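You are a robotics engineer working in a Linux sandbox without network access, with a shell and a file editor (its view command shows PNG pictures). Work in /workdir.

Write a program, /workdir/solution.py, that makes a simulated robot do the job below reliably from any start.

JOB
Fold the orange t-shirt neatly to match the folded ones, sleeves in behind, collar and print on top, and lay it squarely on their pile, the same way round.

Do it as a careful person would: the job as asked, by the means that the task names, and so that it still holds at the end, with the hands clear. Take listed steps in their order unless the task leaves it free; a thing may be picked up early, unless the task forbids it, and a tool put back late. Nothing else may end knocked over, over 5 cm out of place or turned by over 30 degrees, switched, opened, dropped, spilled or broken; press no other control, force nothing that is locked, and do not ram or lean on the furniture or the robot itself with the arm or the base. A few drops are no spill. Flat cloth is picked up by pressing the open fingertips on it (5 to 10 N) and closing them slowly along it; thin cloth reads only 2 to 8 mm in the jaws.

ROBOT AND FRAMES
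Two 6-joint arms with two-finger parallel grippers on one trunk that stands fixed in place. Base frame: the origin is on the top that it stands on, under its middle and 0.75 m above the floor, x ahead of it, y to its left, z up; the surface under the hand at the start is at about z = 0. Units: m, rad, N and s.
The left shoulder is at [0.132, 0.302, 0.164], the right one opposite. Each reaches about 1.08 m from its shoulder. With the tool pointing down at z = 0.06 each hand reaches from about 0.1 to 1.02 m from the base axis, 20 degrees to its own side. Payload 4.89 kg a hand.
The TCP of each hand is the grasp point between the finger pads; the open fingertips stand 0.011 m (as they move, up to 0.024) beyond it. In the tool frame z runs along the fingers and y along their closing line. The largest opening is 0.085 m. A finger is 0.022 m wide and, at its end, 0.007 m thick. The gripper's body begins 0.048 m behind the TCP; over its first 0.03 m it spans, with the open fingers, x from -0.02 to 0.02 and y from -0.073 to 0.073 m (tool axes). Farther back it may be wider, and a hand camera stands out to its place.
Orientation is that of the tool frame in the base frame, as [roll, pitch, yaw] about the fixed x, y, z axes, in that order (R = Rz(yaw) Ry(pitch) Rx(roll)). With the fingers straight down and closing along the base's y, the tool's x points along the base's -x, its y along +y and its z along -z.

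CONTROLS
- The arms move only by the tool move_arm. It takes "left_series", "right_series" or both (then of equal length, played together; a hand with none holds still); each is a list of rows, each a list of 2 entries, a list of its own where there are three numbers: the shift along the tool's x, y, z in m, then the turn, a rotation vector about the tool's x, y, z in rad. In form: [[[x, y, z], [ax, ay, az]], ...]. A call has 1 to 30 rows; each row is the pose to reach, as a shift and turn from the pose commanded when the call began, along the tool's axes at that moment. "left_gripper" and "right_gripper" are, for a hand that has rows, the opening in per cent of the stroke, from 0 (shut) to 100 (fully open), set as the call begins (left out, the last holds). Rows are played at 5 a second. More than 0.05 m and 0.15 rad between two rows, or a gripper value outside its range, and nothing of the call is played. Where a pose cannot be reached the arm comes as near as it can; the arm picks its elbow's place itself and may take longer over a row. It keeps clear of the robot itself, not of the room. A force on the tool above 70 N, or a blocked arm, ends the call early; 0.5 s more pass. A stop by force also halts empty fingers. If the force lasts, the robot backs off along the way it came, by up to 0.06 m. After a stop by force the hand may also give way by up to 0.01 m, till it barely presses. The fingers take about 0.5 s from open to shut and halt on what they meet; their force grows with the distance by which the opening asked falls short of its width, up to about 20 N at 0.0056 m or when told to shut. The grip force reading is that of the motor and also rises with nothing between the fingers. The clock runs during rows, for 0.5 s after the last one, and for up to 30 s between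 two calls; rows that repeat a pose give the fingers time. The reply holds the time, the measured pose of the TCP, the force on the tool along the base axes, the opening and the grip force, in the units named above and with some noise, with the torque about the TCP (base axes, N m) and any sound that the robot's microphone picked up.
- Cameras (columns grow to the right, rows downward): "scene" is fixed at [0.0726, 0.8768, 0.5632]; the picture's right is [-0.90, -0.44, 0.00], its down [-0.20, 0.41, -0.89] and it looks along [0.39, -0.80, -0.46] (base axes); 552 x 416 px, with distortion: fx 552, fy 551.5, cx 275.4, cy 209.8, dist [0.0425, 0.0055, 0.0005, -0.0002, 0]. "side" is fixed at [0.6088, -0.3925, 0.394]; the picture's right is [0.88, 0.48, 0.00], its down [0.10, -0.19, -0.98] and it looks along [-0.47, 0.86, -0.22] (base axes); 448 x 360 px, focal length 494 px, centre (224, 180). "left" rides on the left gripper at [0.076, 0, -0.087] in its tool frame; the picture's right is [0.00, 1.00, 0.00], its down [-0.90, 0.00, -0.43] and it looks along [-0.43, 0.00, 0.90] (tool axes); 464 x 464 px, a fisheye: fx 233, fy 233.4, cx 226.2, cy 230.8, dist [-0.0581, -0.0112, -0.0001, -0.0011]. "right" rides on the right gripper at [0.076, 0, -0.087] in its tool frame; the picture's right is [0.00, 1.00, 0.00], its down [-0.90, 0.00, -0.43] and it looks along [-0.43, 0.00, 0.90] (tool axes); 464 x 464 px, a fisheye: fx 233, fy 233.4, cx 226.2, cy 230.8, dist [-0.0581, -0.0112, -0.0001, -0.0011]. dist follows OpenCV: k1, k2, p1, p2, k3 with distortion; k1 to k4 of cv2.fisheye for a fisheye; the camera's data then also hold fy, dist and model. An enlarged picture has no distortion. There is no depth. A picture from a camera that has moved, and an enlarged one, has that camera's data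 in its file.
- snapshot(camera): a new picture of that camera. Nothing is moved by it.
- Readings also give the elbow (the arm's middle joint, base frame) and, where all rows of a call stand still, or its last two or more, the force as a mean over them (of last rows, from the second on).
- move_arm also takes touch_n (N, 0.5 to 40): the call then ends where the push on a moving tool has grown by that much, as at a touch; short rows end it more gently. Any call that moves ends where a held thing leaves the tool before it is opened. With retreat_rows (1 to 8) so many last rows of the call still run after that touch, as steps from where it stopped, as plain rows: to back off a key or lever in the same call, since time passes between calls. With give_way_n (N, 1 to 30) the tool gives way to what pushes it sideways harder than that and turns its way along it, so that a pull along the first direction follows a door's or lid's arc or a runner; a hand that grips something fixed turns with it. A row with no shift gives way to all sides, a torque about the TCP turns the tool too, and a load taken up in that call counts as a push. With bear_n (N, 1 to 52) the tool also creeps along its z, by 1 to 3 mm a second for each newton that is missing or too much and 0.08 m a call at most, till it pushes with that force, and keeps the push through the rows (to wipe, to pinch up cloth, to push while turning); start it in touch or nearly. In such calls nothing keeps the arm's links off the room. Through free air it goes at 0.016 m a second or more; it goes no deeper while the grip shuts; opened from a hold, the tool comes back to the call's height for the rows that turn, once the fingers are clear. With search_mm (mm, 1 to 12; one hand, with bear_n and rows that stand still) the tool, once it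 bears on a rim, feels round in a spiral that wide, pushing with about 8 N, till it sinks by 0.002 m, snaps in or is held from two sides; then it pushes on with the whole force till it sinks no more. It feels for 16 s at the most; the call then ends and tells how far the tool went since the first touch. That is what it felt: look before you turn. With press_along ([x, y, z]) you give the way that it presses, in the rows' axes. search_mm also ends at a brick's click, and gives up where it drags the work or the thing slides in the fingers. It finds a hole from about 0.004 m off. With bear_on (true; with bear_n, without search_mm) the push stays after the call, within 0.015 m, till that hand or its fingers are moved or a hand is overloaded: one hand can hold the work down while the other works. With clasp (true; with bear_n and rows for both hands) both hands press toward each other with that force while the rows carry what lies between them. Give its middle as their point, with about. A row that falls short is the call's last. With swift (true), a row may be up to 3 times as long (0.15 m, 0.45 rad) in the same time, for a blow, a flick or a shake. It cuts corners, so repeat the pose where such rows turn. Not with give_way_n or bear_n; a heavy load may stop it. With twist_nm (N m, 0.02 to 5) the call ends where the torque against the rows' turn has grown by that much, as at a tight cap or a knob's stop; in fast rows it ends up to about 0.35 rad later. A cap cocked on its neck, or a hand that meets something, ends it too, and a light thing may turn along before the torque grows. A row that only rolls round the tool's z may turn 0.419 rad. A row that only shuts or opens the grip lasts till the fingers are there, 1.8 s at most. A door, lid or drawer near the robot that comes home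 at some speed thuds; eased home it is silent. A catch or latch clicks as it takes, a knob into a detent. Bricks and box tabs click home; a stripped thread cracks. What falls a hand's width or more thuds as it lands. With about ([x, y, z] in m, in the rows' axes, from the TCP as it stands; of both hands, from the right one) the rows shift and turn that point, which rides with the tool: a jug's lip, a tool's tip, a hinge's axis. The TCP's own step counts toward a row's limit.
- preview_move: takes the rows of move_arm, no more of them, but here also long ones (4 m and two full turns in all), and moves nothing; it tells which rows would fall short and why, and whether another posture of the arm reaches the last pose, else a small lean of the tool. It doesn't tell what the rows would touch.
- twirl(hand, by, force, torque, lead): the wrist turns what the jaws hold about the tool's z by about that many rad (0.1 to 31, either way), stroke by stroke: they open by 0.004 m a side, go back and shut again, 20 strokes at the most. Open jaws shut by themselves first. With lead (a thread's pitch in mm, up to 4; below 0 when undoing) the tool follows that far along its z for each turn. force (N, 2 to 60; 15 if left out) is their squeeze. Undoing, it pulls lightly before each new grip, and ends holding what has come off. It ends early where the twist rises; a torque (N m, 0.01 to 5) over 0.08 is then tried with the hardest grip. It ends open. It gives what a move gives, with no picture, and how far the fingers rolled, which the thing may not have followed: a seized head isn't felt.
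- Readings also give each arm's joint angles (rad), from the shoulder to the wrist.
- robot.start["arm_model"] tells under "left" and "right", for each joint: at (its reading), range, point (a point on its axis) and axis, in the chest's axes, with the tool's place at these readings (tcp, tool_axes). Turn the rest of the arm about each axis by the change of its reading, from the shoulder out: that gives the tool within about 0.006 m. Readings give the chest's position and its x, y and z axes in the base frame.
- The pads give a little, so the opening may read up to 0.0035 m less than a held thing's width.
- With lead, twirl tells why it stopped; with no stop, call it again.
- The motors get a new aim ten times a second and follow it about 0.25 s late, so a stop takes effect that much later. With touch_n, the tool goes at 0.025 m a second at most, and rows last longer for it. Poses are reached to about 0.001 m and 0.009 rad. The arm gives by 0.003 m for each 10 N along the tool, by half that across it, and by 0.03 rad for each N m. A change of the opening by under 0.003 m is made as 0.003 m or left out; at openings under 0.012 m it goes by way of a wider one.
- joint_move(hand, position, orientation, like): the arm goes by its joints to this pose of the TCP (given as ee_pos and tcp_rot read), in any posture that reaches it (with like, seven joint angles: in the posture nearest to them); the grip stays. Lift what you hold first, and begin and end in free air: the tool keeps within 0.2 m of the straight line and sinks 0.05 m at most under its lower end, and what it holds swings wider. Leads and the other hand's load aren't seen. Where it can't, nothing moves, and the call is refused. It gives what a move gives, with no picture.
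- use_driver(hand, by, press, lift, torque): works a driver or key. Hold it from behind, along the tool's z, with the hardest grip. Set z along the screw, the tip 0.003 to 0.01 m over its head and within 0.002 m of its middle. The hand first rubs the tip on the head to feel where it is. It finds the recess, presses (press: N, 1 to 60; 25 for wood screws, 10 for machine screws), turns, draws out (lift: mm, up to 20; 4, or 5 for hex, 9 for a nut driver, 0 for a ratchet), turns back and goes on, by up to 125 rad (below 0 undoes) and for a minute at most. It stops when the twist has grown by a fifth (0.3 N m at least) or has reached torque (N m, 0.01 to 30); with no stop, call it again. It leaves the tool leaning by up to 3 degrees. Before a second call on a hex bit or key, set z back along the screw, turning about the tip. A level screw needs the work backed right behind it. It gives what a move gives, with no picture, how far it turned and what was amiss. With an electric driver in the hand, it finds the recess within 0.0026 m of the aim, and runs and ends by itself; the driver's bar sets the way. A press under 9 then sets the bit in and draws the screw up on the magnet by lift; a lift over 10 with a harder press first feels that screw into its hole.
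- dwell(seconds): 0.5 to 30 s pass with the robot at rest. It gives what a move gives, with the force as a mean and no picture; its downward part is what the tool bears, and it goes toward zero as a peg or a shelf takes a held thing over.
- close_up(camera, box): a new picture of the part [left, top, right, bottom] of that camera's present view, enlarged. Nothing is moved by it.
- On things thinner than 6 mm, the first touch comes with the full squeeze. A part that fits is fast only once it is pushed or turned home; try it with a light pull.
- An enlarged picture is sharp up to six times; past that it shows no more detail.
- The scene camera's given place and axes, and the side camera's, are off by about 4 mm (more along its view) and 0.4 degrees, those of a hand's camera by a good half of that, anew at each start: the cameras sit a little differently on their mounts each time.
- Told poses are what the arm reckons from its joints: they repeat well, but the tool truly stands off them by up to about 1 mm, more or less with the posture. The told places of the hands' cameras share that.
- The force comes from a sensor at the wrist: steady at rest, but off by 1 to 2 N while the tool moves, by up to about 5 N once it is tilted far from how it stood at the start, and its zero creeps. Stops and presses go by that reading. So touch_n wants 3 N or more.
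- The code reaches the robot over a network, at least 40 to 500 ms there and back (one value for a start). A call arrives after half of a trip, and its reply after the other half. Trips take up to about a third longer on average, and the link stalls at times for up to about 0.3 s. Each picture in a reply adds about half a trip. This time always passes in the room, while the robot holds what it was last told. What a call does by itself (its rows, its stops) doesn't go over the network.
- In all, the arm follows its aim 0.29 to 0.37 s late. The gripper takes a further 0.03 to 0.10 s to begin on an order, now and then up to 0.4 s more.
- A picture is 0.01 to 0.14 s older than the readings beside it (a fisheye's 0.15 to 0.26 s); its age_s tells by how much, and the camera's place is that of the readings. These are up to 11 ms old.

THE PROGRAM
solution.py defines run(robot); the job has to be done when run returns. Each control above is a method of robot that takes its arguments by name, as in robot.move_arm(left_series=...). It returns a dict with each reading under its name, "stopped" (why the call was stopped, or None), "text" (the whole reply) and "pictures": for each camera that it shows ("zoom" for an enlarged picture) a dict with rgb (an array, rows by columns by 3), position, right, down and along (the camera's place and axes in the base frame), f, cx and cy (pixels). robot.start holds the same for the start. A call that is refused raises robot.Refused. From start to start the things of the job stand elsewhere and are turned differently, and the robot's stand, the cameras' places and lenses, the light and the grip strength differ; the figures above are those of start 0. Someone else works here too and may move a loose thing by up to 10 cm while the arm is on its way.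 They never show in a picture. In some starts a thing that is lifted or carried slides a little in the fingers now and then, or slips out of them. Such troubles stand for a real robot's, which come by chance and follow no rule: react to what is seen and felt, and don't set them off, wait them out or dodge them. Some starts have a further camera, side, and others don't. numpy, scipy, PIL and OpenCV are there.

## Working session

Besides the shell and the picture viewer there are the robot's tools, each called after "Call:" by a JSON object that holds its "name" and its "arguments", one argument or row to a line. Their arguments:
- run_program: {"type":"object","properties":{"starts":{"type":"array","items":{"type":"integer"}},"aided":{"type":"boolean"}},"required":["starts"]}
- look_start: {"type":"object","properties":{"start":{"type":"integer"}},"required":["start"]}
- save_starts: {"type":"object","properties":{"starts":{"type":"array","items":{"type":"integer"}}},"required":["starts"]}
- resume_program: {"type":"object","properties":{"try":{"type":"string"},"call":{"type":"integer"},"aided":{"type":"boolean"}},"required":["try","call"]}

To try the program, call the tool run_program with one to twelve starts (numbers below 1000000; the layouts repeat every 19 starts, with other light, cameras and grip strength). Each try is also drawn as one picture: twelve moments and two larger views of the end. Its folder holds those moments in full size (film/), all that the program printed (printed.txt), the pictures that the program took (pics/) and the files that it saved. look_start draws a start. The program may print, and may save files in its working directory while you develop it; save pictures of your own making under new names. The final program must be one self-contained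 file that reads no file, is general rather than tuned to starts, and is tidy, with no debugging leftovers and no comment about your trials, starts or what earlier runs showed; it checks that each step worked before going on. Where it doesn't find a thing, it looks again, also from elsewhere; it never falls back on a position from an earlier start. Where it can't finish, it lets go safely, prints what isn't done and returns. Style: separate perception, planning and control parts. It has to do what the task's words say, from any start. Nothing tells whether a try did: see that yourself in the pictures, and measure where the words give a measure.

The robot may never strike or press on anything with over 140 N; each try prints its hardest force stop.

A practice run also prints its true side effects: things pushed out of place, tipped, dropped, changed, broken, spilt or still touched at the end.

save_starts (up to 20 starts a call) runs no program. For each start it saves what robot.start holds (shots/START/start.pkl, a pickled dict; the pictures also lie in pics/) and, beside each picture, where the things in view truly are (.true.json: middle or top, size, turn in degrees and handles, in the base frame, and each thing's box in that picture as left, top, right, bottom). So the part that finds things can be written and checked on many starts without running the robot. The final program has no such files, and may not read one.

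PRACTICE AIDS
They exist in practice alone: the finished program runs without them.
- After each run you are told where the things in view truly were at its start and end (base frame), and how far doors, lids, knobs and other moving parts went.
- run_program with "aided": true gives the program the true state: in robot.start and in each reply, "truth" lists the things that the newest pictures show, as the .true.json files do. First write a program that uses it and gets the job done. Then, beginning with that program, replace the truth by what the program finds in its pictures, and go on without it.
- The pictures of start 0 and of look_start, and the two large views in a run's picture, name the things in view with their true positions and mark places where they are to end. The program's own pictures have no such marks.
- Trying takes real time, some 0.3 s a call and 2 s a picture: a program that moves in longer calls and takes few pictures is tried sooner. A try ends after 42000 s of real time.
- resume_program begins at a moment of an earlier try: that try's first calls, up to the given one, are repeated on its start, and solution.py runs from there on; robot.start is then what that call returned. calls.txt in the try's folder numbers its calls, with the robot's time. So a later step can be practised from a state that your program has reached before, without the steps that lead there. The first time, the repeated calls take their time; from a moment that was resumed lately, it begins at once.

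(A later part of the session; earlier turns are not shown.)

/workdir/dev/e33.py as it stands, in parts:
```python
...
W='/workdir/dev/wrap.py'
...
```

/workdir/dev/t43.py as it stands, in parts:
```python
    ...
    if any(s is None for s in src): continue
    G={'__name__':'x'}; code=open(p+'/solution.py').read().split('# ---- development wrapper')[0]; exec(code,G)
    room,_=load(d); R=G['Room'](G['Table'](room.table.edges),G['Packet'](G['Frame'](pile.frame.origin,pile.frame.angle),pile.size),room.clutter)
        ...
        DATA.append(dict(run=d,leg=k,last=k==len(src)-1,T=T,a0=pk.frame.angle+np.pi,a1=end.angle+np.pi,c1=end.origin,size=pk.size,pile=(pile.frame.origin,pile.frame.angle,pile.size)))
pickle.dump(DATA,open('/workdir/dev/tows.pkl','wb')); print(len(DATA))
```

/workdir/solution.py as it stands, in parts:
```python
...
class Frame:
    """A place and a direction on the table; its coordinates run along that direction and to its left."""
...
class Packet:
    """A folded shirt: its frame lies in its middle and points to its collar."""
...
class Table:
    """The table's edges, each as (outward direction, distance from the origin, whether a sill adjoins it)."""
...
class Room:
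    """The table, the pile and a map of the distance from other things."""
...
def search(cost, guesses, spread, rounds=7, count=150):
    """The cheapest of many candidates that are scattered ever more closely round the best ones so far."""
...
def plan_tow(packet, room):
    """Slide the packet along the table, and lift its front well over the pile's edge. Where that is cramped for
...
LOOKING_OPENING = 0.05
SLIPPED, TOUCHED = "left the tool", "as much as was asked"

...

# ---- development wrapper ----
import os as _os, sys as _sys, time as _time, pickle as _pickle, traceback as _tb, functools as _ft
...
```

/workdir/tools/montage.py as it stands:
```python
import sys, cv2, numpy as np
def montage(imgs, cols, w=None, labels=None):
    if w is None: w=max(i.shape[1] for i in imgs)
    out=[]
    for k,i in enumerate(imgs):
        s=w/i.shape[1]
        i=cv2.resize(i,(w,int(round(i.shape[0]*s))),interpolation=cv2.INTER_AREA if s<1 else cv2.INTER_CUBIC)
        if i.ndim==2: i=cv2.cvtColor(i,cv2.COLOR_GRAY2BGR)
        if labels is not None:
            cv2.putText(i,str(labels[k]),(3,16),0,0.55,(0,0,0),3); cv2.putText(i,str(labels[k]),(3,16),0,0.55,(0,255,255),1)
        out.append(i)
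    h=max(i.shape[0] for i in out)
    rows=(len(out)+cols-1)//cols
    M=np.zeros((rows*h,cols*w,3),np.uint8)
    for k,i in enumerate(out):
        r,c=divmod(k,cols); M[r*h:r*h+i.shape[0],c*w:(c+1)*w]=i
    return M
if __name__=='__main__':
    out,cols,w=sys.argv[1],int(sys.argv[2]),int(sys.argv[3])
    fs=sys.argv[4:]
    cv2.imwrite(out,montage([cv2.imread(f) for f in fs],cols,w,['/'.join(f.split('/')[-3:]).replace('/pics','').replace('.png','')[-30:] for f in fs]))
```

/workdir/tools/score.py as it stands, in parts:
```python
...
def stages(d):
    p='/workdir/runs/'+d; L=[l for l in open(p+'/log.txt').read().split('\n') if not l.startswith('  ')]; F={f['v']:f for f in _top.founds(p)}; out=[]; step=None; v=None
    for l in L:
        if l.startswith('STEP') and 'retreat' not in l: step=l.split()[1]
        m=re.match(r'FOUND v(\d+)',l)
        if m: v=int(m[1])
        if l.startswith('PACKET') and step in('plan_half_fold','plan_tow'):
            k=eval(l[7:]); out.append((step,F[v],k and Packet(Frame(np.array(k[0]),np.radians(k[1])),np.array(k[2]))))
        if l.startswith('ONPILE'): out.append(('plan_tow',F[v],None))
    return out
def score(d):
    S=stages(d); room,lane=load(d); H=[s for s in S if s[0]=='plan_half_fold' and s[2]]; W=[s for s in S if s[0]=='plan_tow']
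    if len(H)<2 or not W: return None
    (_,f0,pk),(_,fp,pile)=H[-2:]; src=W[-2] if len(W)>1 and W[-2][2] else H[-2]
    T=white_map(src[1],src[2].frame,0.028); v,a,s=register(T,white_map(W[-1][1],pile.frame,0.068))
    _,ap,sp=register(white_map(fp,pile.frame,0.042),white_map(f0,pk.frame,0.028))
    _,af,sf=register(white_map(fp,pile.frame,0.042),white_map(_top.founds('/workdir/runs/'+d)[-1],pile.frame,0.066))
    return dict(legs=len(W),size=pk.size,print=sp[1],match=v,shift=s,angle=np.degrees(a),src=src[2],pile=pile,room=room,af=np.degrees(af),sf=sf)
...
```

View /workdir/viz/b.png

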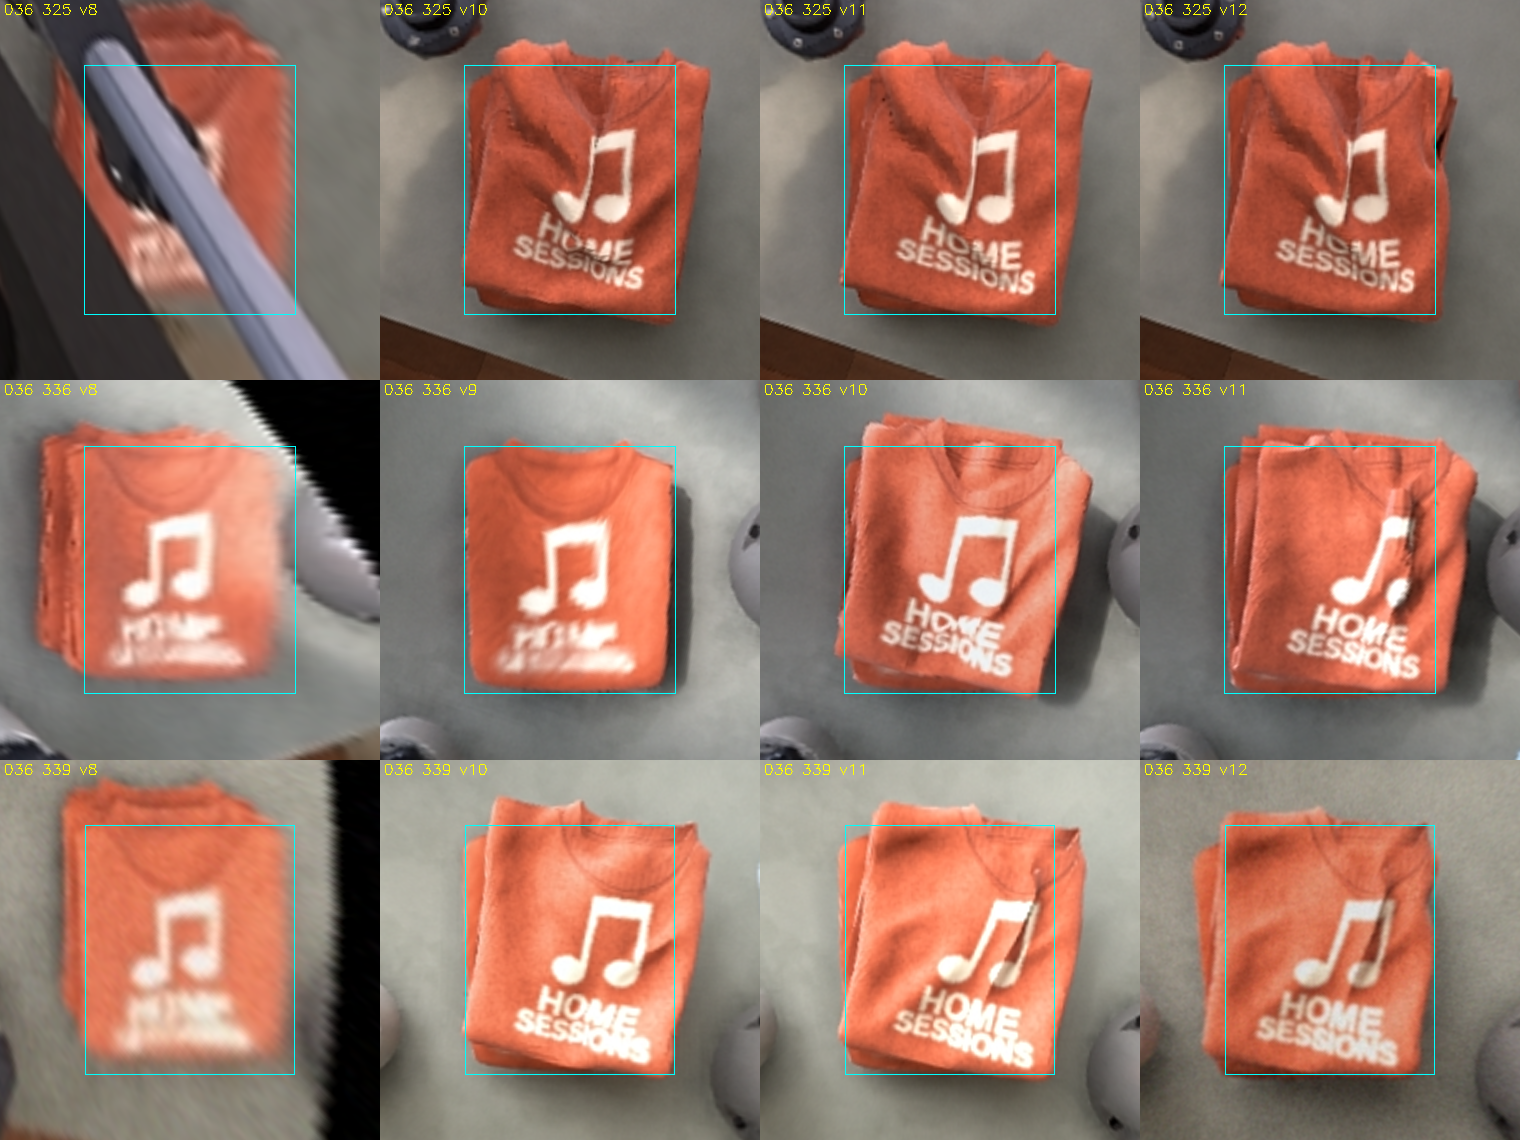

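View /workdir/viz/a.png

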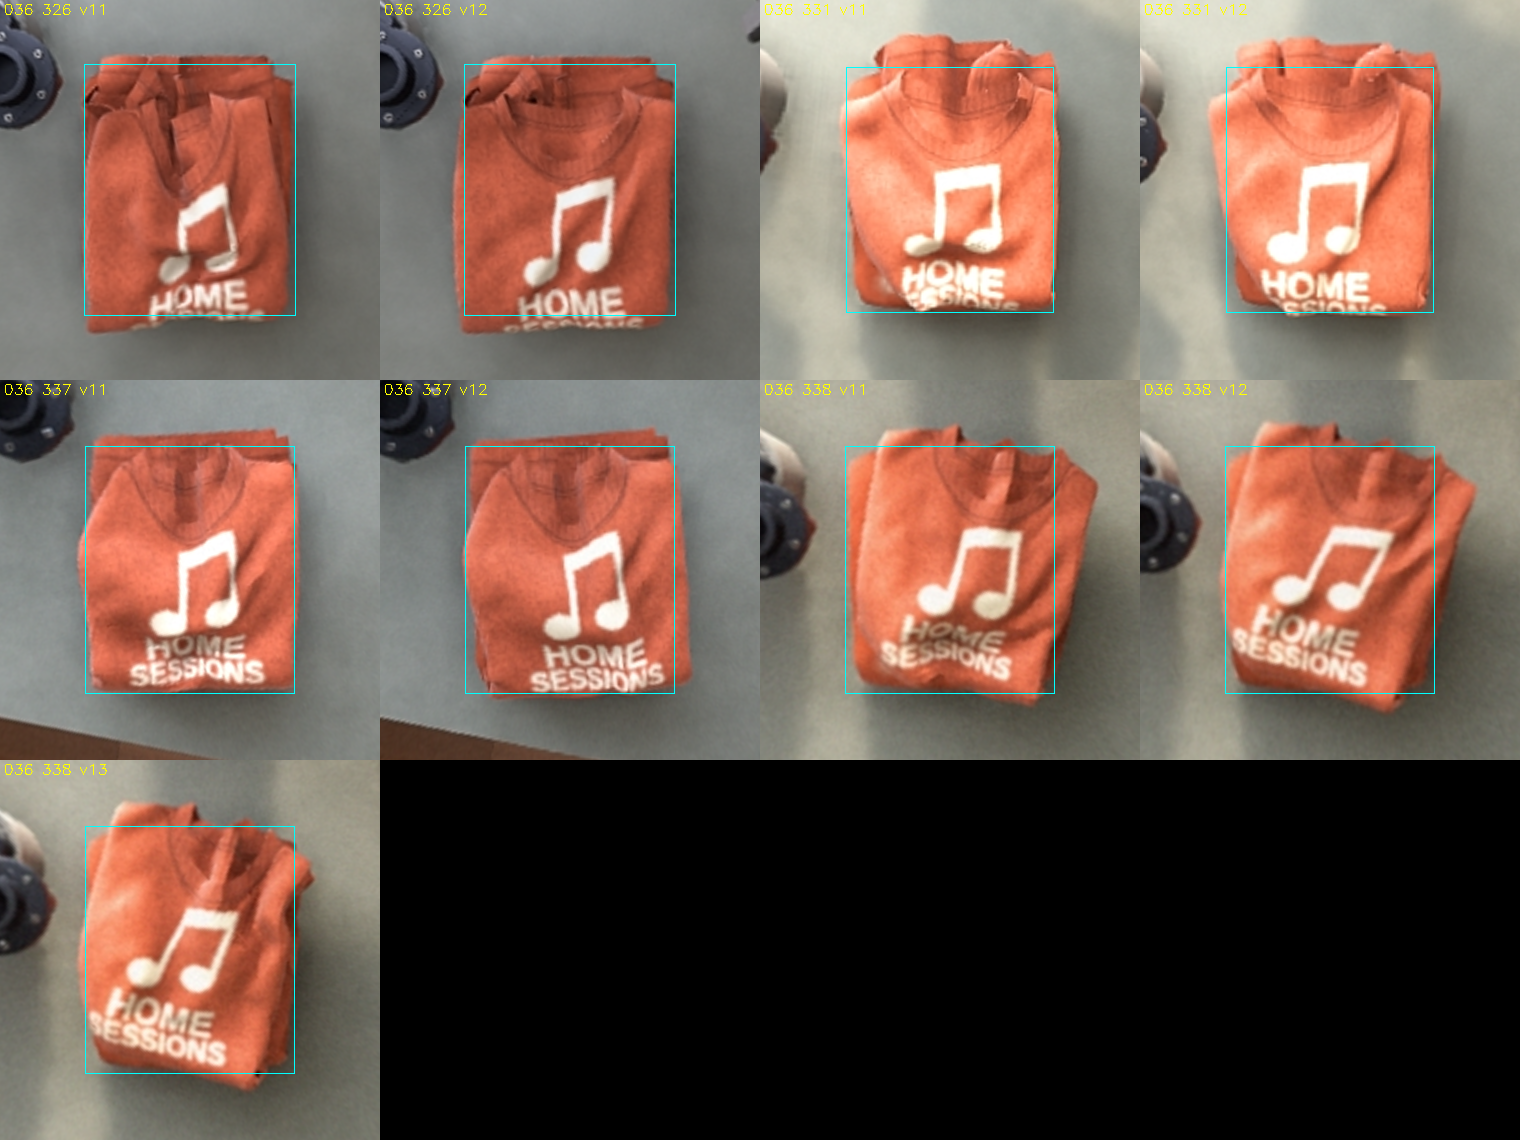

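```bash
cd /workdir; export OMP_NUM_THREADS=1 OPENBLAS_NUM_THREADS=1; cat dev/t57.py; cat dev/base.py; head -c 1500 runs/036_start339/calls.txt; sed -n 119,131p runs/036_start339/log.txt | cut -c1-220; ls runs | sed 's/_.*//' | uniq -c | tr '\n' ';'
```

```text
exec(open('/workdir/tools/score.py').read().split("if __name__")[0])
ims=[]
for p in sys.argv[1:]:
    d=p.rstrip('/').split('/')[-1]; S=stages(d); room,lane=load(d); src=[s[2] for s in S if s[2] and length(s[2].frame.origin-room.pile.frame.origin)>0.05]
    im=np.full((380,380,3),255,np.uint8); px=lambda P:np.round(np.stack([190-(P[...,1])*380/1.1,190-(P[...,0]-0.12)*380/1.1],-1)).astype(np.int32)
    G=grid(np.arange(-0.43,0.67,0.004),np.arange(-0.55,0.55,0.004)); 
    for m,c in((room.table.inside(G)<0,(200,200,200)),(room.free(G)<0,(80,80,80))):
        for q in px(G[m]): cv2.circle(im,tuple(int(v) for v in q),1,c,-1)
    cv2.polylines(im,[px(room.pile.corners())],True,(0,0,255),2)
    for k,pk in enumerate(src):
        pl,an=tow_course(pk,room); cv2.polylines(im,[px(pk.corners())],True,(0,140,255),2); cv2.polylines(im,[px(pl)],False,(255,0,0) if k==0 else (0,160,0),1)
        for q,a in list(zip(pl,an))[::4]: cv2.line(im,tuple(int(v) for v in px(q)),tuple(int(v) for v in px(q-0.06*unit(a))),(255,150,150) if k==0 else (0,160,0),1)
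        st=np.degrees(wrap(heading(np.diff(pl,axis=0))-an[1:])); print(d[9:],k,'len %.2f'%length(np.diff(pl,axis=0)).sum(),'steer',np.round(st[::4]),'end err %.0f'%np.degrees(wrap(an[-1]+np.pi-room.pile.frame.angle)))
    cv2.putText(im,d[9:],(3,14),0,0.5,(0,0,0),1); ims.append(im)
cv2.imwrite('/workdir/viz/a.png',montage(ims,4,380))
import sys,pickle,re,time,glob,os
sys.path.insert(0,'/workdir/tools')
for _f in sorted(glob.glob('/workdir/src/[0-3]_*.py')): exec(open(_f).read())
from montage import montage
np.set_printoptions(precision=3,suppress=True,linewidth=170)
def load(d):
    e,o,a,sz,cl,lo,la=pickle.load(open('/workdir/runs/%s/room.pkl'%d,'rb')); return Room(Table(e),Packet(Frame(o,a),sz),cl.astype(np.float32)),Frame(lo,la)
RUN={}
for _d in sorted(glob.glob('/workdir/runs/0*_start*/room.pkl')):
    _d=_d.split('/')[-2]
    if _d[:3]>='018': RUN[int(_d.split('start')[1])%19]=_d
def room_of(i):
    e,o,a,sz,cl,hc=pickle.load(open('/workdir/dev/rooms.pkl','rb'))[i]; return Room(Table(e),Packet(Frame(o,a),sz),distance_from(cl))
poses={'left':np.array([0.36,0.36,0.42,0,0,0]),'right':np.array([0.3,0.04,0.42,0,0,0])}
def why(c,table,lim=0.018):
    B={h:arm_balls(h,p) for h,p in c.paths.items()}; out=[]
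    for h,(b,sl) in B.items():
        arm=b[:,ARM_BALLS]; R=BALL_RADII[ARM_BALLS]
        for n,g in (('post',post_gap(arm)-BERTH_RADII[ARM_BALLS]),('win',table.window_gap(arm)-R),('slack',sl[:,None]),('own',ball_gap(b[:,WRIST_BALLS],BERTH_RADII[WRIST_BALLS]+0.007,b[:,NEAR_BALLS],BERTH_RADII[NEAR_BALLS])[:,None])):
            k,j=np.unravel_index(g.argmin(),g.shape)
            if g.min()<lim: out.append('%s %s %.3f k%d/%d b%d'%(h[0],n,g.min(),k,len(g),j+7))
    if len(B)==2:
        d=length(B['left'][0][:,:,None]-B['right'][0][:,None])-BERTH_RADII[:,None]-BERTH_RADII
        if d.min()<lim: out.append('apart %.3f k%d b%d b%d'%(d.min(),*np.unravel_index(d.argmin(),d.shape)))
    return out
def packets(d):
    return [(lambda v:Packet(Frame(np.array(v[0]),np.radians(v[1])),np.array(v[2])))(eval(l[7:])) for l in open('/workdir/runs/%s/log.txt'%d) if l.startswith('PACKET (')]
def truths(d):
    return [dict(c=np.array(eval(m[1])),own=np.array(eval(m[2])),neck=np.array(eval(m[3])),top=float(m[5])) for m in re.finditer(r'TRUTH c (\[.*?\]) own (\[\[.*?\]\]) neck (\[.*?\]) open (\S+) top (\S+)',open('/workdir/runs/%s/log.txt'%d).read())]
import json, top as _top
def picture(png):
    j=json.load(open(png[:-4]+'.json')); j['rgb']=cv2.imread(png)[:,:,::-1]; return j
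FAR=[np.full((len(BALL_RADII),3),9.0)]*2
def view_of(png,level):
    j=picture(png); v=View(j,FAR,level)
    R=np.array([j['right'],j['down'],j['along']]).T@np.array([(0,1,0),(-0.903,0,-0.43),(-0.43,0,0.903)]); tcp=np.array(j['position'])-R@CAMERA_PLACE
    g=np.zeros((len(BALL_RADII),3))+9; g[-len(GRIPPER):]=tcp+(GRIPPER[:,:3]+0.05*np.outer(GRIPPER[:,3],(0,1,0)))@R.T
    return View(j,[g,FAR[0]],level)
def cloth_of(d,f,level,without=True):
    room,lane=load(d); v=view_of(f['png'],level); cs=find_cloths(v,room.table,room.pile if without else None)
    return (min(cs,key=lambda c:length(c.centre-f['c'])) if cs else None),v,room,lane
1 1.9 s move_arm
2 2.0 s snapshot
3 2.3 s snapshot
4 4.7 s move_arm
5 4.8 s snapshot
6 7.9 s move_arm
7 8.0 s snapshot
8 10.0 s move_arm
9 10.1 s snapshot
10 45.9 s move_arm
11 46.0 s snapshot
12 47.3 s move_arm
13 49.6 s move_arm
14 56.3 s move_arm
15 57.4 s move_arm
16 58.7 s move_arm
17 60.0 s move_arm
18 62.9 s move_arm
19 63.0 s snapshot
20 66.9 s move_arm
21 67.0 s snapshot
22 68.5 s move_arm
23 70.0 s move_arm
24 73.1 s move_arm
25 77.5 s move_arm
26 82.2 s move_arm
27 83.2 s move_arm
28 84.5 s move_arm
29 87.5 s move_arm
30 87.7 s snapshot
31 93.0 s move_arm
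32 93.1 s snapshot
33 94.6 s move_arm
34 95.5 s move_arm
35 97.0 s move_arm
36 103.7 s move_arm
37 106.6 s move_arm
38 107.7 s move_arm
39 109.0 s move_arm
40 112.5 s move_arm
41 112.7 s snapshot
42 117.3 s move_arm
43 117.4 s snapshot
44 119.0 s move_arm
45 120.4 s move_arm
46 123.1 s move_arm
47 124.2 s move_arm
48 125.5 s move_arm
49 128.4 s move_arm
50 128.5 s snapshot
51 132.3 s move_arm
52 132.4 s snapshot
53 133.9 s move_arm
54 135.4 s move_arm
55 138.2 s move_arm
56 139.3 s move_arm
57 140.8 s move_arm
58 143.6 s move_arm
59 143.7 s snapshot
60 148.6 s move_arm
61 148.7 s snapshot
62 150.2 s move_arm
63 151.1 s move_arm
64 152.6 s move_arm
65 156.9 s move_arm
66 158.4 s move_arm
67 160.0 s move_arm
68 162.8 s move_arm
69 163.0 s snapshot
70 166.7 s move_arm
71 166.9 s snapshot
72 175.9 s move_arm
73 176.0 s snapshot
74 177.5 s move_arm
75 179.0 s move_arm
76 185.7 s move_arm
77 187.4 s move_arm
78 188.5 s STEP plan_tow after #71 t=167
CARRY cost 0.0 gap 0.062 cpu 0.4 l [0.399, 0.105] yaw -39 lean [0.0, 0.0]
  transit cpu 1.0
  #72 t=175.9 (17s) n=29 left_gripper=58.8 l [0.399, 0.105, 0.114] o=0.0508 F=[-0.2, -0.6, -0.1] r [0.387, -0.844, 0.425] o=0.0504 F=[0.2, 0.3, -0.2] 
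  #74 t=177.5 (24s) n=3 left_gripper=58.8 l [0.401, 0.106, 0.026] o=0.0524 F=[-1.2, 3.3, 12.9] 
  #75 t=179.0 (60s) n=1 left_gripper=0.0 l [0.402, 0.106, 0.03] o=0.0081 F=[1.2, 4.4, 17.8] 
  #76 t=185.7 (218s) n=30 l [0.163, -0.176, 0.124] o=0.0060 F=[0.6, -0.6, -0.8] 
  #77 t=187.4 (65s) n=5 l [0.049, -0.207, 0.086] o=0.0064 F=[0.7, -0.4, -0.5] 
  #78 t=188.5 (33s) n=1 left_gripper=58.8 l [0.049, -0.207, 0.086] o=0.0501 F=[0.2, -0.6, -0.5] 
  #79 t=189.8 (10s) n=3 l [0.03, -0.212, 0.185] o=0.0501 F=[-0.1, -0.9, -1.4] 
  view left [0.14, -0.26, 0.3, -1.32, 0.03, -0.02] cpu 0.1
  #80 t=191.8 (4s) n=6 left_gripper=58.8 l [0.138, -0.257, 0.299] o=0.0501 F=[-0.6, -0.9, -0.7] r [0.497, -0.949, 0.42] o=0.0504 F=[0.0, 0.3, -0.3] 
FOUND v10 #81 c=[0.136, -0.193] area=0.040 span=0.267 unseen=0.00 white=1443
      1 002;      1 003;      1 004;      3 005;      1 006;      4 007;     12 008;      1 009;      1 010;      1 011;      1 012;      1 013;      1 014;     10 015;      9 016;      1 017;     12 018;      2 019;     12 020;      3 021;     12 022;     12 023;     12 024;      1 025;      1 026;     12 027;      1 028;      1 029;      1 030;      1 031;      1 032;      1 033;      1 034;      1 035;     12 036;
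```

```bash
cd /workdir; export OMP_NUM_THREADS=1 OPENBLAS_NUM_THREADS=1; python3 tools/score.py runs/024_* runs/027_* runs/036_*; python3 dev/t57.py runs/036_*
```

```text
024  285 L0  legs 1 size [0.204 0.201] print +0.024 | match 0.74 shift [-0.004  0.002] angle  +1 | turn  -77 | vs pile print [-0.007  0.03 ]  +1
024  287 L2  legs 1 size [0.196 0.194] print -0.006 | match 0.83 shift [-0.012  0.005] angle  +3 | turn  -87 | vs pile print [-0.016 -0.001]  +3
024  288 L3  legs 2 size [0.2   0.183] print -0.010 | match 0.85 shift [-0.002 -0.004] angle  +2 | turn  -50 | vs pile print [-0.027 -0.016]  -5
024  289 L4  legs 2 size [0.194 0.182] print +0.006 | match 0.60 shift [ 0.002 -0.   ] angle  -1 | turn  -46 | vs pile print [-0.016  0.007]  -4
024  290 L5  legs 1 size [0.201 0.196] print -0.002 | match 0.82 shift [-0.002 -0.004] angle  -6 | turn  -79 | vs pile print [-0.005 -0.007]  -7
024_start292 -
024  293 L8  legs 2 size [0.205 0.199] print -0.006 | match 0.73 shift [-0.008 -0.008] angle  -1 | turn  -68 | vs pile print [-0.017 -0.017]  +2
024  294 L9  legs 1 size [0.205 0.188] print -0.006 | match 0.63 shift [-0.002 -0.   ] angle  +3 | turn  -74 | vs pile print [ 0.002 -0.006]  +2
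024  297 L12 legs 1 size [0.201 0.184] print -0.008 | match 0.77 shift [-0.01  -0.017] angle  -6 | turn -102 | vs pile print [-0.01  -0.025]  -4
024  298 L13 legs 2 size [0.213 0.195] print +0.002 | match 0.78 shift [ 0.006 -0.008] angle  +1 | turn   -1 | vs pile print [ 0.006 -0.004]  +1
024  299 L14 legs 1 size [0.201 0.184] print -0.004 | match 0.91 shift [ 0.026 -0.006] angle  +1 | turn  -81 | vs pile print [ 0.026 -0.01 ]  +1
024  300 L15 legs 2 size [0.209 0.182] print -0.010 | match 0.90 shift [-0.006 -0.004] angle  -1 | turn  -63 | vs pile print [-0.004 -0.01 ]  -2
027  304 L0  legs 1 size [0.208 0.187] print -0.000 | match 0.80 shift [ 0.003 -0.006] angle  -7 | turn  -75 | vs pile print [ 0.001 -0.008]  -7
027  305 L1  legs 1 size [0.215 0.194] print -0.008 | match 0.87 shift [ 0.004 -0.004] angle  -1 | turn  -70 | vs pile print [ 0.008 -0.008]  -2
027  307 L3  legs 2 size [0.208 0.188] print -0.004 | match 0.95 shift [-0.     0.004] angle  +6 | turn  -48 | vs pile print [0.002 0.002]  +7
027  308 L4  legs 2 size [0.207 0.18 ] print -0.016 | match 0.88 shift [-0.006  0.002] angle  +1 | turn  -40 | vs pile print [-0.006 -0.014]  -2
027  310 L6  legs 2 size [0.203 0.182] print -0.002 | match 0.93 shift [ 0.004 -0.004] angle  +3 | turn  -36 | vs pile print [0. 0.]  +8
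027  311 L7  legs 1 size [0.199 0.181] print -0.010 | match 0.92 shift [-0.008 -0.005] angle  -4 | turn  -56 | vs pile print [ 0.007 -0.015]  -4
027  312 L8  legs 2 size [0.207 0.178] print -0.008 | match 0.90 shift [-0.002 -0.008] angle  -3 | turn  -52 | vs pile print [-0.005 -0.014]  -3
027  313 L9  legs 1 size [0.208 0.183] print +0.006 | match 0.84 shift [-0.006  0.   ] angle  -1 | turn  -72 | vs pile print [-0.001  0.012]  +3
027  315 L11 legs 2 size [0.212 0.187] print -0.006 | match 0.96 shift [-0.004 -0.001] angle  +8 | turn  -42 | vs pile print [-0.005 -0.005]  +8
027  316 L12 legs 1 size [0.208 0.181] print -0.008 | match 0.81 shift [-0.004 -0.004] angle  -1 | turn -104 | vs pile print [-0.001 -0.01 ]  -3
027  319 L15 legs 2 size [0.206 0.183] print -0.010 | match 0.90 shift [-0.003  0.01 ] angle  +6 | turn  -58 | vs pile print [-0.002 -0.002]  +6
027  321 L17 legs 1 size [0.203 0.179] print -0.014 | match 0.86 shift [ 0.004 -0.004] angle  -1 | turn  -80 | vs pile print [ 0.008 -0.018]  -1
036  323 L0  legs 1 size [0.205 0.193] print -0.006 | match 0.81 shift [-0.    -0.008] angle  -1 | turn  -73 | vs pile print [0.006 0.002]  -4
036  325 L2  legs 1 size [0.213 0.183] print -0.004 | match 0.64 shift [-0.    -0.014] angle  -9 | turn  -73 | vs pile print [ 0.007 -0.016]  +2
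036  326 L3  legs 2 size [0.21  0.173] print -0.007 | match 0.76 shift [-0.006  0.004] angle  +2 | turn  -36 | vs pile print [-0.034 -0.003]  +1
036  328 L5  legs 1 size [0.211 0.17 ] print -0.000 | match 0.75 shift [ 0.002 -0.002] angle  -1 | turn  -77 | vs pile print [ 0.008 -0.014]  +2
036  331 L8  legs 2 size [0.198 0.18 ] print -0.011 | match 0.77 shift [ 0.008 -0.002] angle  +3 | turn  -57 | vs pile print [-0.02   0.005]  -3
036  333 L10 legs 2 size [0.207 0.184] print -0.004 | match 0.96 shift [0.002 0.004] angle  -0 | turn  -31 | vs pile print [0.002 0.006]  +2
036  334 L11 legs 2 size [0.207 0.184] print -0.006 | match 0.95 shift [ 0.    -0.006] angle  +2 | turn  -41 | vs pile print [ 0.004 -0.024]  +1
036  336 L13 legs 1 size [0.207 0.183] print -0.008 | match 0.81 shift [ 0.004 -0.011] angle -10 | turn  -74 | vs pile print [ 0.003 -0.049] -18
036  337 L14 legs 2 size [0.208 0.178] print -0.004 | match 0.93 shift [ 0.002 -0.004] angle  +1 | turn  -25 | vs pile print [-0.016 -0.016]  +6
036  338 L15 legs 2 size [0.21  0.182] print -0.008 | match 0.89 shift [-0.    -0.018] angle -13 | turn  -57 | vs pile print [0. 0.] -19
036  339 L16 legs 1 size [0.208 0.178] print -0.012 | match 0.89 shift [ 0.002 -0.014] angle  -8 | turn  -36 | vs pile print [ 0.003 -0.017] -10
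036  341 L18 legs 1 size [0.214 0.192] print -0.006 | match 0.89 shift [-0.007 -0.01 ] angle  -3 | turn  -74 | vs pile print [ 0.001 -0.006]  -5
323 0 len 0.85 steer [ 34.  34.  10.  -3. -19. -34. -43. -52. -46. -10.] end err 1
325 0 len 0.87 steer [  6.   3.  -5. -16. -26. -34. -32. -14. -13.  -4.] end err -3
326 0 len 0.99 steer [ 11.   6.  -5. -17. -22.   0. -39. -72. -27.   6.] end err -0
326 1 len 0.34 steer [-14. -55. -73. -58. -15.   6.   1.  -2.  -2.  -0.] end err -3
328 0 len 0.90 steer [ 29.  33.  14.  -2. -19. -41. -48. -53. -42.  -9.] end err 1
331 0 len 0.96 steer [  3.  -1.  -7. -15. -19.   5. -15. -72. -65.  24.] end err 1
331 1 len 0.36 steer [-15. -51. -71. -76. -76. -76. -14.  54.   3. -15.] end err -4
333 0 len 0.91 steer [ 20.  15.  -2. -23. -39. -21. -19. -45. -10.   1.] end err 0
333 1 len 0.32 steer [ -9. -30. -42. -45. -28.  -6.   2.  -2.  -3.  -1.] end err -2
334 0 len 0.93 steer [ 10.   5.  -5. -18. -24.  -0. -23. -72. -22.   8.] end err 0
334 1 len 0.35 steer [-12. -42. -69. -76. -60.  -2.  22.   2.  -6.  -1.] end err -3
336 0 len 0.93 steer [ 31.  33.  14.   1. -14. -49. -56. -54. -44.   3.] end err 1
337 0 len 0.90 steer [ 10.   6.  -5. -18. -25. -18. -39. -38.  -5.  -2.] end err -1
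337 1 len 0.33 steer [-14. -46. -39. -24. -10.  -2.   2.  -3.  -4.  -1.] end err -3
338 0 len 1.03 steer [ 17.   6.  -5. -19. -23.  -2. -15. -50. -68.  -5.] end err 1
338 1 len 0.36 steer [-14. -62. -59. -70. -75. -39.  25.  -8. -46.  14.] end err -2
339 0 len 0.78 steer [ 32.  45.  26.  -6. -37. -62. -66. -22.   4.  -0.] end err 0
341 0 len 0.88 steer [ 14.  11.  -3. -20. -31. -23. -35. -27.  -9.  -2.] end err -1
```

View /workdir/viz/a.png

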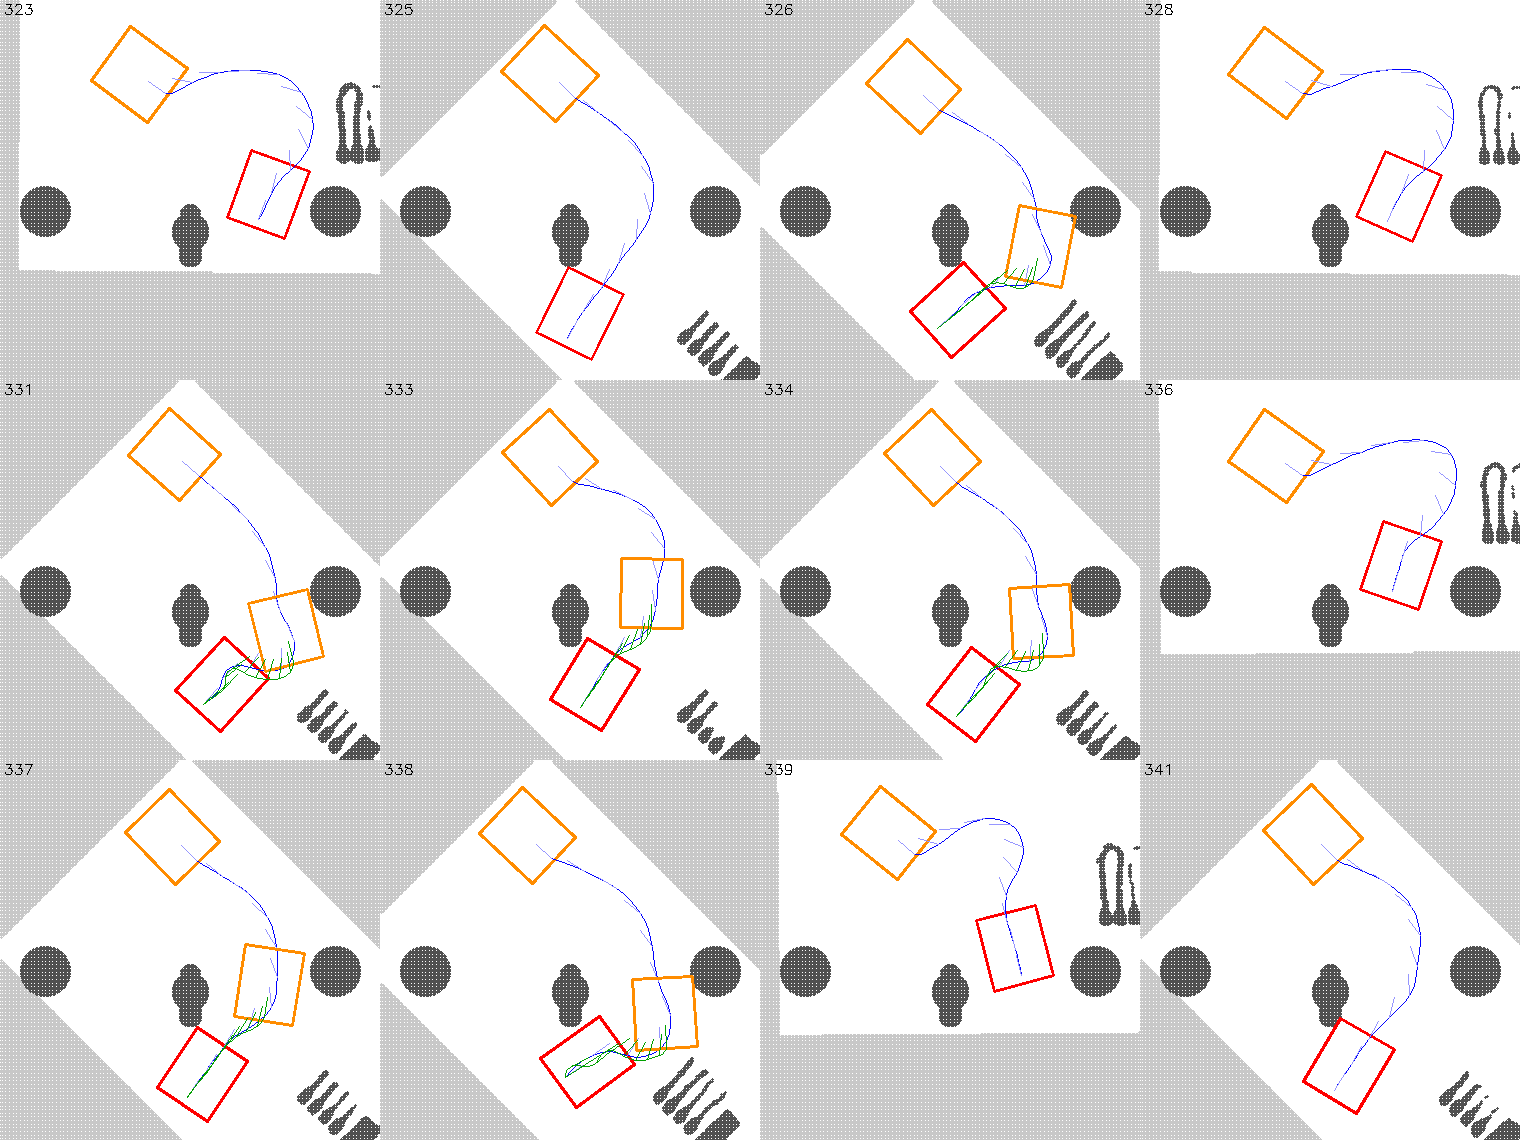

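```bash
cd /workdir; export OMP_NUM_THREADS=1 OPENBLAS_NUM_THREADS=1; cat > dev/t70.py <<'E'
# collect executed tow tracks and outcomes
exec(open('/workdir/tools/score.py').read().split("if __name__")[0])
import types
out=[]
for p in sorted(glob.glob('/workdir/runs/0*_start*')):
    d=p.split('/')[-1]
    if d[:3] not in('018','020','022','023','024','027','036'): continue
    try:
        r=score(d)
        if not r: continue
        src=open(p+'/solution.py').read().split('# ---- development wrapper')[0]
        M=types.ModuleType('m'); sys.modules['m']=M; exec(src,M.__dict__)
        room=r['room']; S=stages(d); H=[s for s in S if s[0]=='plan_half_fold' and s[2]]; W=[s for s in S if s[0]=='plan_tow']
        pile=r['pile']; mroom=M.Room(M.Table(room.table.edges),M.Packet(M.Frame(pile.frame.origin,pile.frame.angle),pile.size),room.clutter)
        L=open(p+'/log.txt').read()
        if 'left the tool' in L.split('STEP plan_tow',1)[1]: print(d,'slip'); continue
        pks=[H[-2][2]]+[w[2] for w in W[:-1]]; legs=[]
        if any(k is None for k in pks): print(d,'none'); continue
        for i,pk in enumerate(pks):
            mv=M.plan_tow(M.Packet(M.Frame(pk.frame.origin,pk.frame.angle),pk.size),mroom)
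            if isinstance(mv,list): mv=mv[0]
            legs.append(dict(track=mv.options[0 if i==len(pks)-1 else -1][0],origin=pk.frame.origin,angle=pk.frame.angle,size=pk.size))
        # truth right after the tow
        after=L.rsplit('STEP plan_tow',1)[1]; m=re.search(r'TRUTH c (\[.*?\]) own (\[\[.*?\]\]) neck (\[.*?\])',after)
        t=m and dict(c=np.array(eval(m[1])),own=np.array(eval(m[2])),neck=np.array(eval(m[3])))
        out.append(dict(d=d,legs=legs,angle=r['angle'],shift=r['shift'],match=r['match'],po=pile.frame.origin,pa=pile.frame.angle,ps=pile.size,truth=t))
        print(d,len(legs),'%.0f'%r['angle'],flush=True)
    except Exception as e: print(d,'ERR',repr(e)[:100])
pickle.dump(out,open('/workdir/dev/tows.pkl','wb'))
E
timeout 560 python3 dev/t70.py | tr '\n' ';'
```

```text
018_start57 1 -1;018_start58 1 1;018_start60 1 4;018_start63 1 1;018_start64 1 -11;018_start65 1 -6;018_start74 1 14;020_start105 1 -16;020_start112 1 -11;020_start118 1 3;020_start121 1 -4;020_start85 1 7;020_start88 1 -4;020_start95 1 -6;022_start152 1 1;022_start153 1 -2;022_start156 2 5;022_start174 2 8;022_start179 2 4;022_start181 1 4;022_start197 1 5;022_start226 1 4;023_start247 1 -1;023_start250 2 13;023_start254 1 3;023_start259 1 4;023_start261 1 1;023_start268 1 3;023_start270 2 3;023_start274 2 10;023_start283 1 -2;023_start284 1 3;024_start285 1 1;024_start287 1 3;024_start288 2 2;024_start289 2 -1;024_start290 1 -6;024_start293 2 -1;024_start294 1 3;024_start297 1 -6;024_start298 2 1;024_start299 1 1;024_start300 2 -1;027_start304 1 -7;027_start305 1 -1;027_start307 2 6;027_start308 2 1;027_start310 2 3;027_start311 1 -4;027_start312 2 -3;027_start313 1 -1;027_start315 2 8;027_start316 1 -1;027_start319 2 6;027_start321 1 -1;036_start323 1 -1;036_start325 1 -9;036_start326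 2 2;036_start328 1 -1;036_start331 2 3;036_start333 2 -0;036_start334 2 2;036_start336 1 -10;036_start337 2 1;036_start338 2 -13;036_start339 1 -8;036_start341 1 -3;
```

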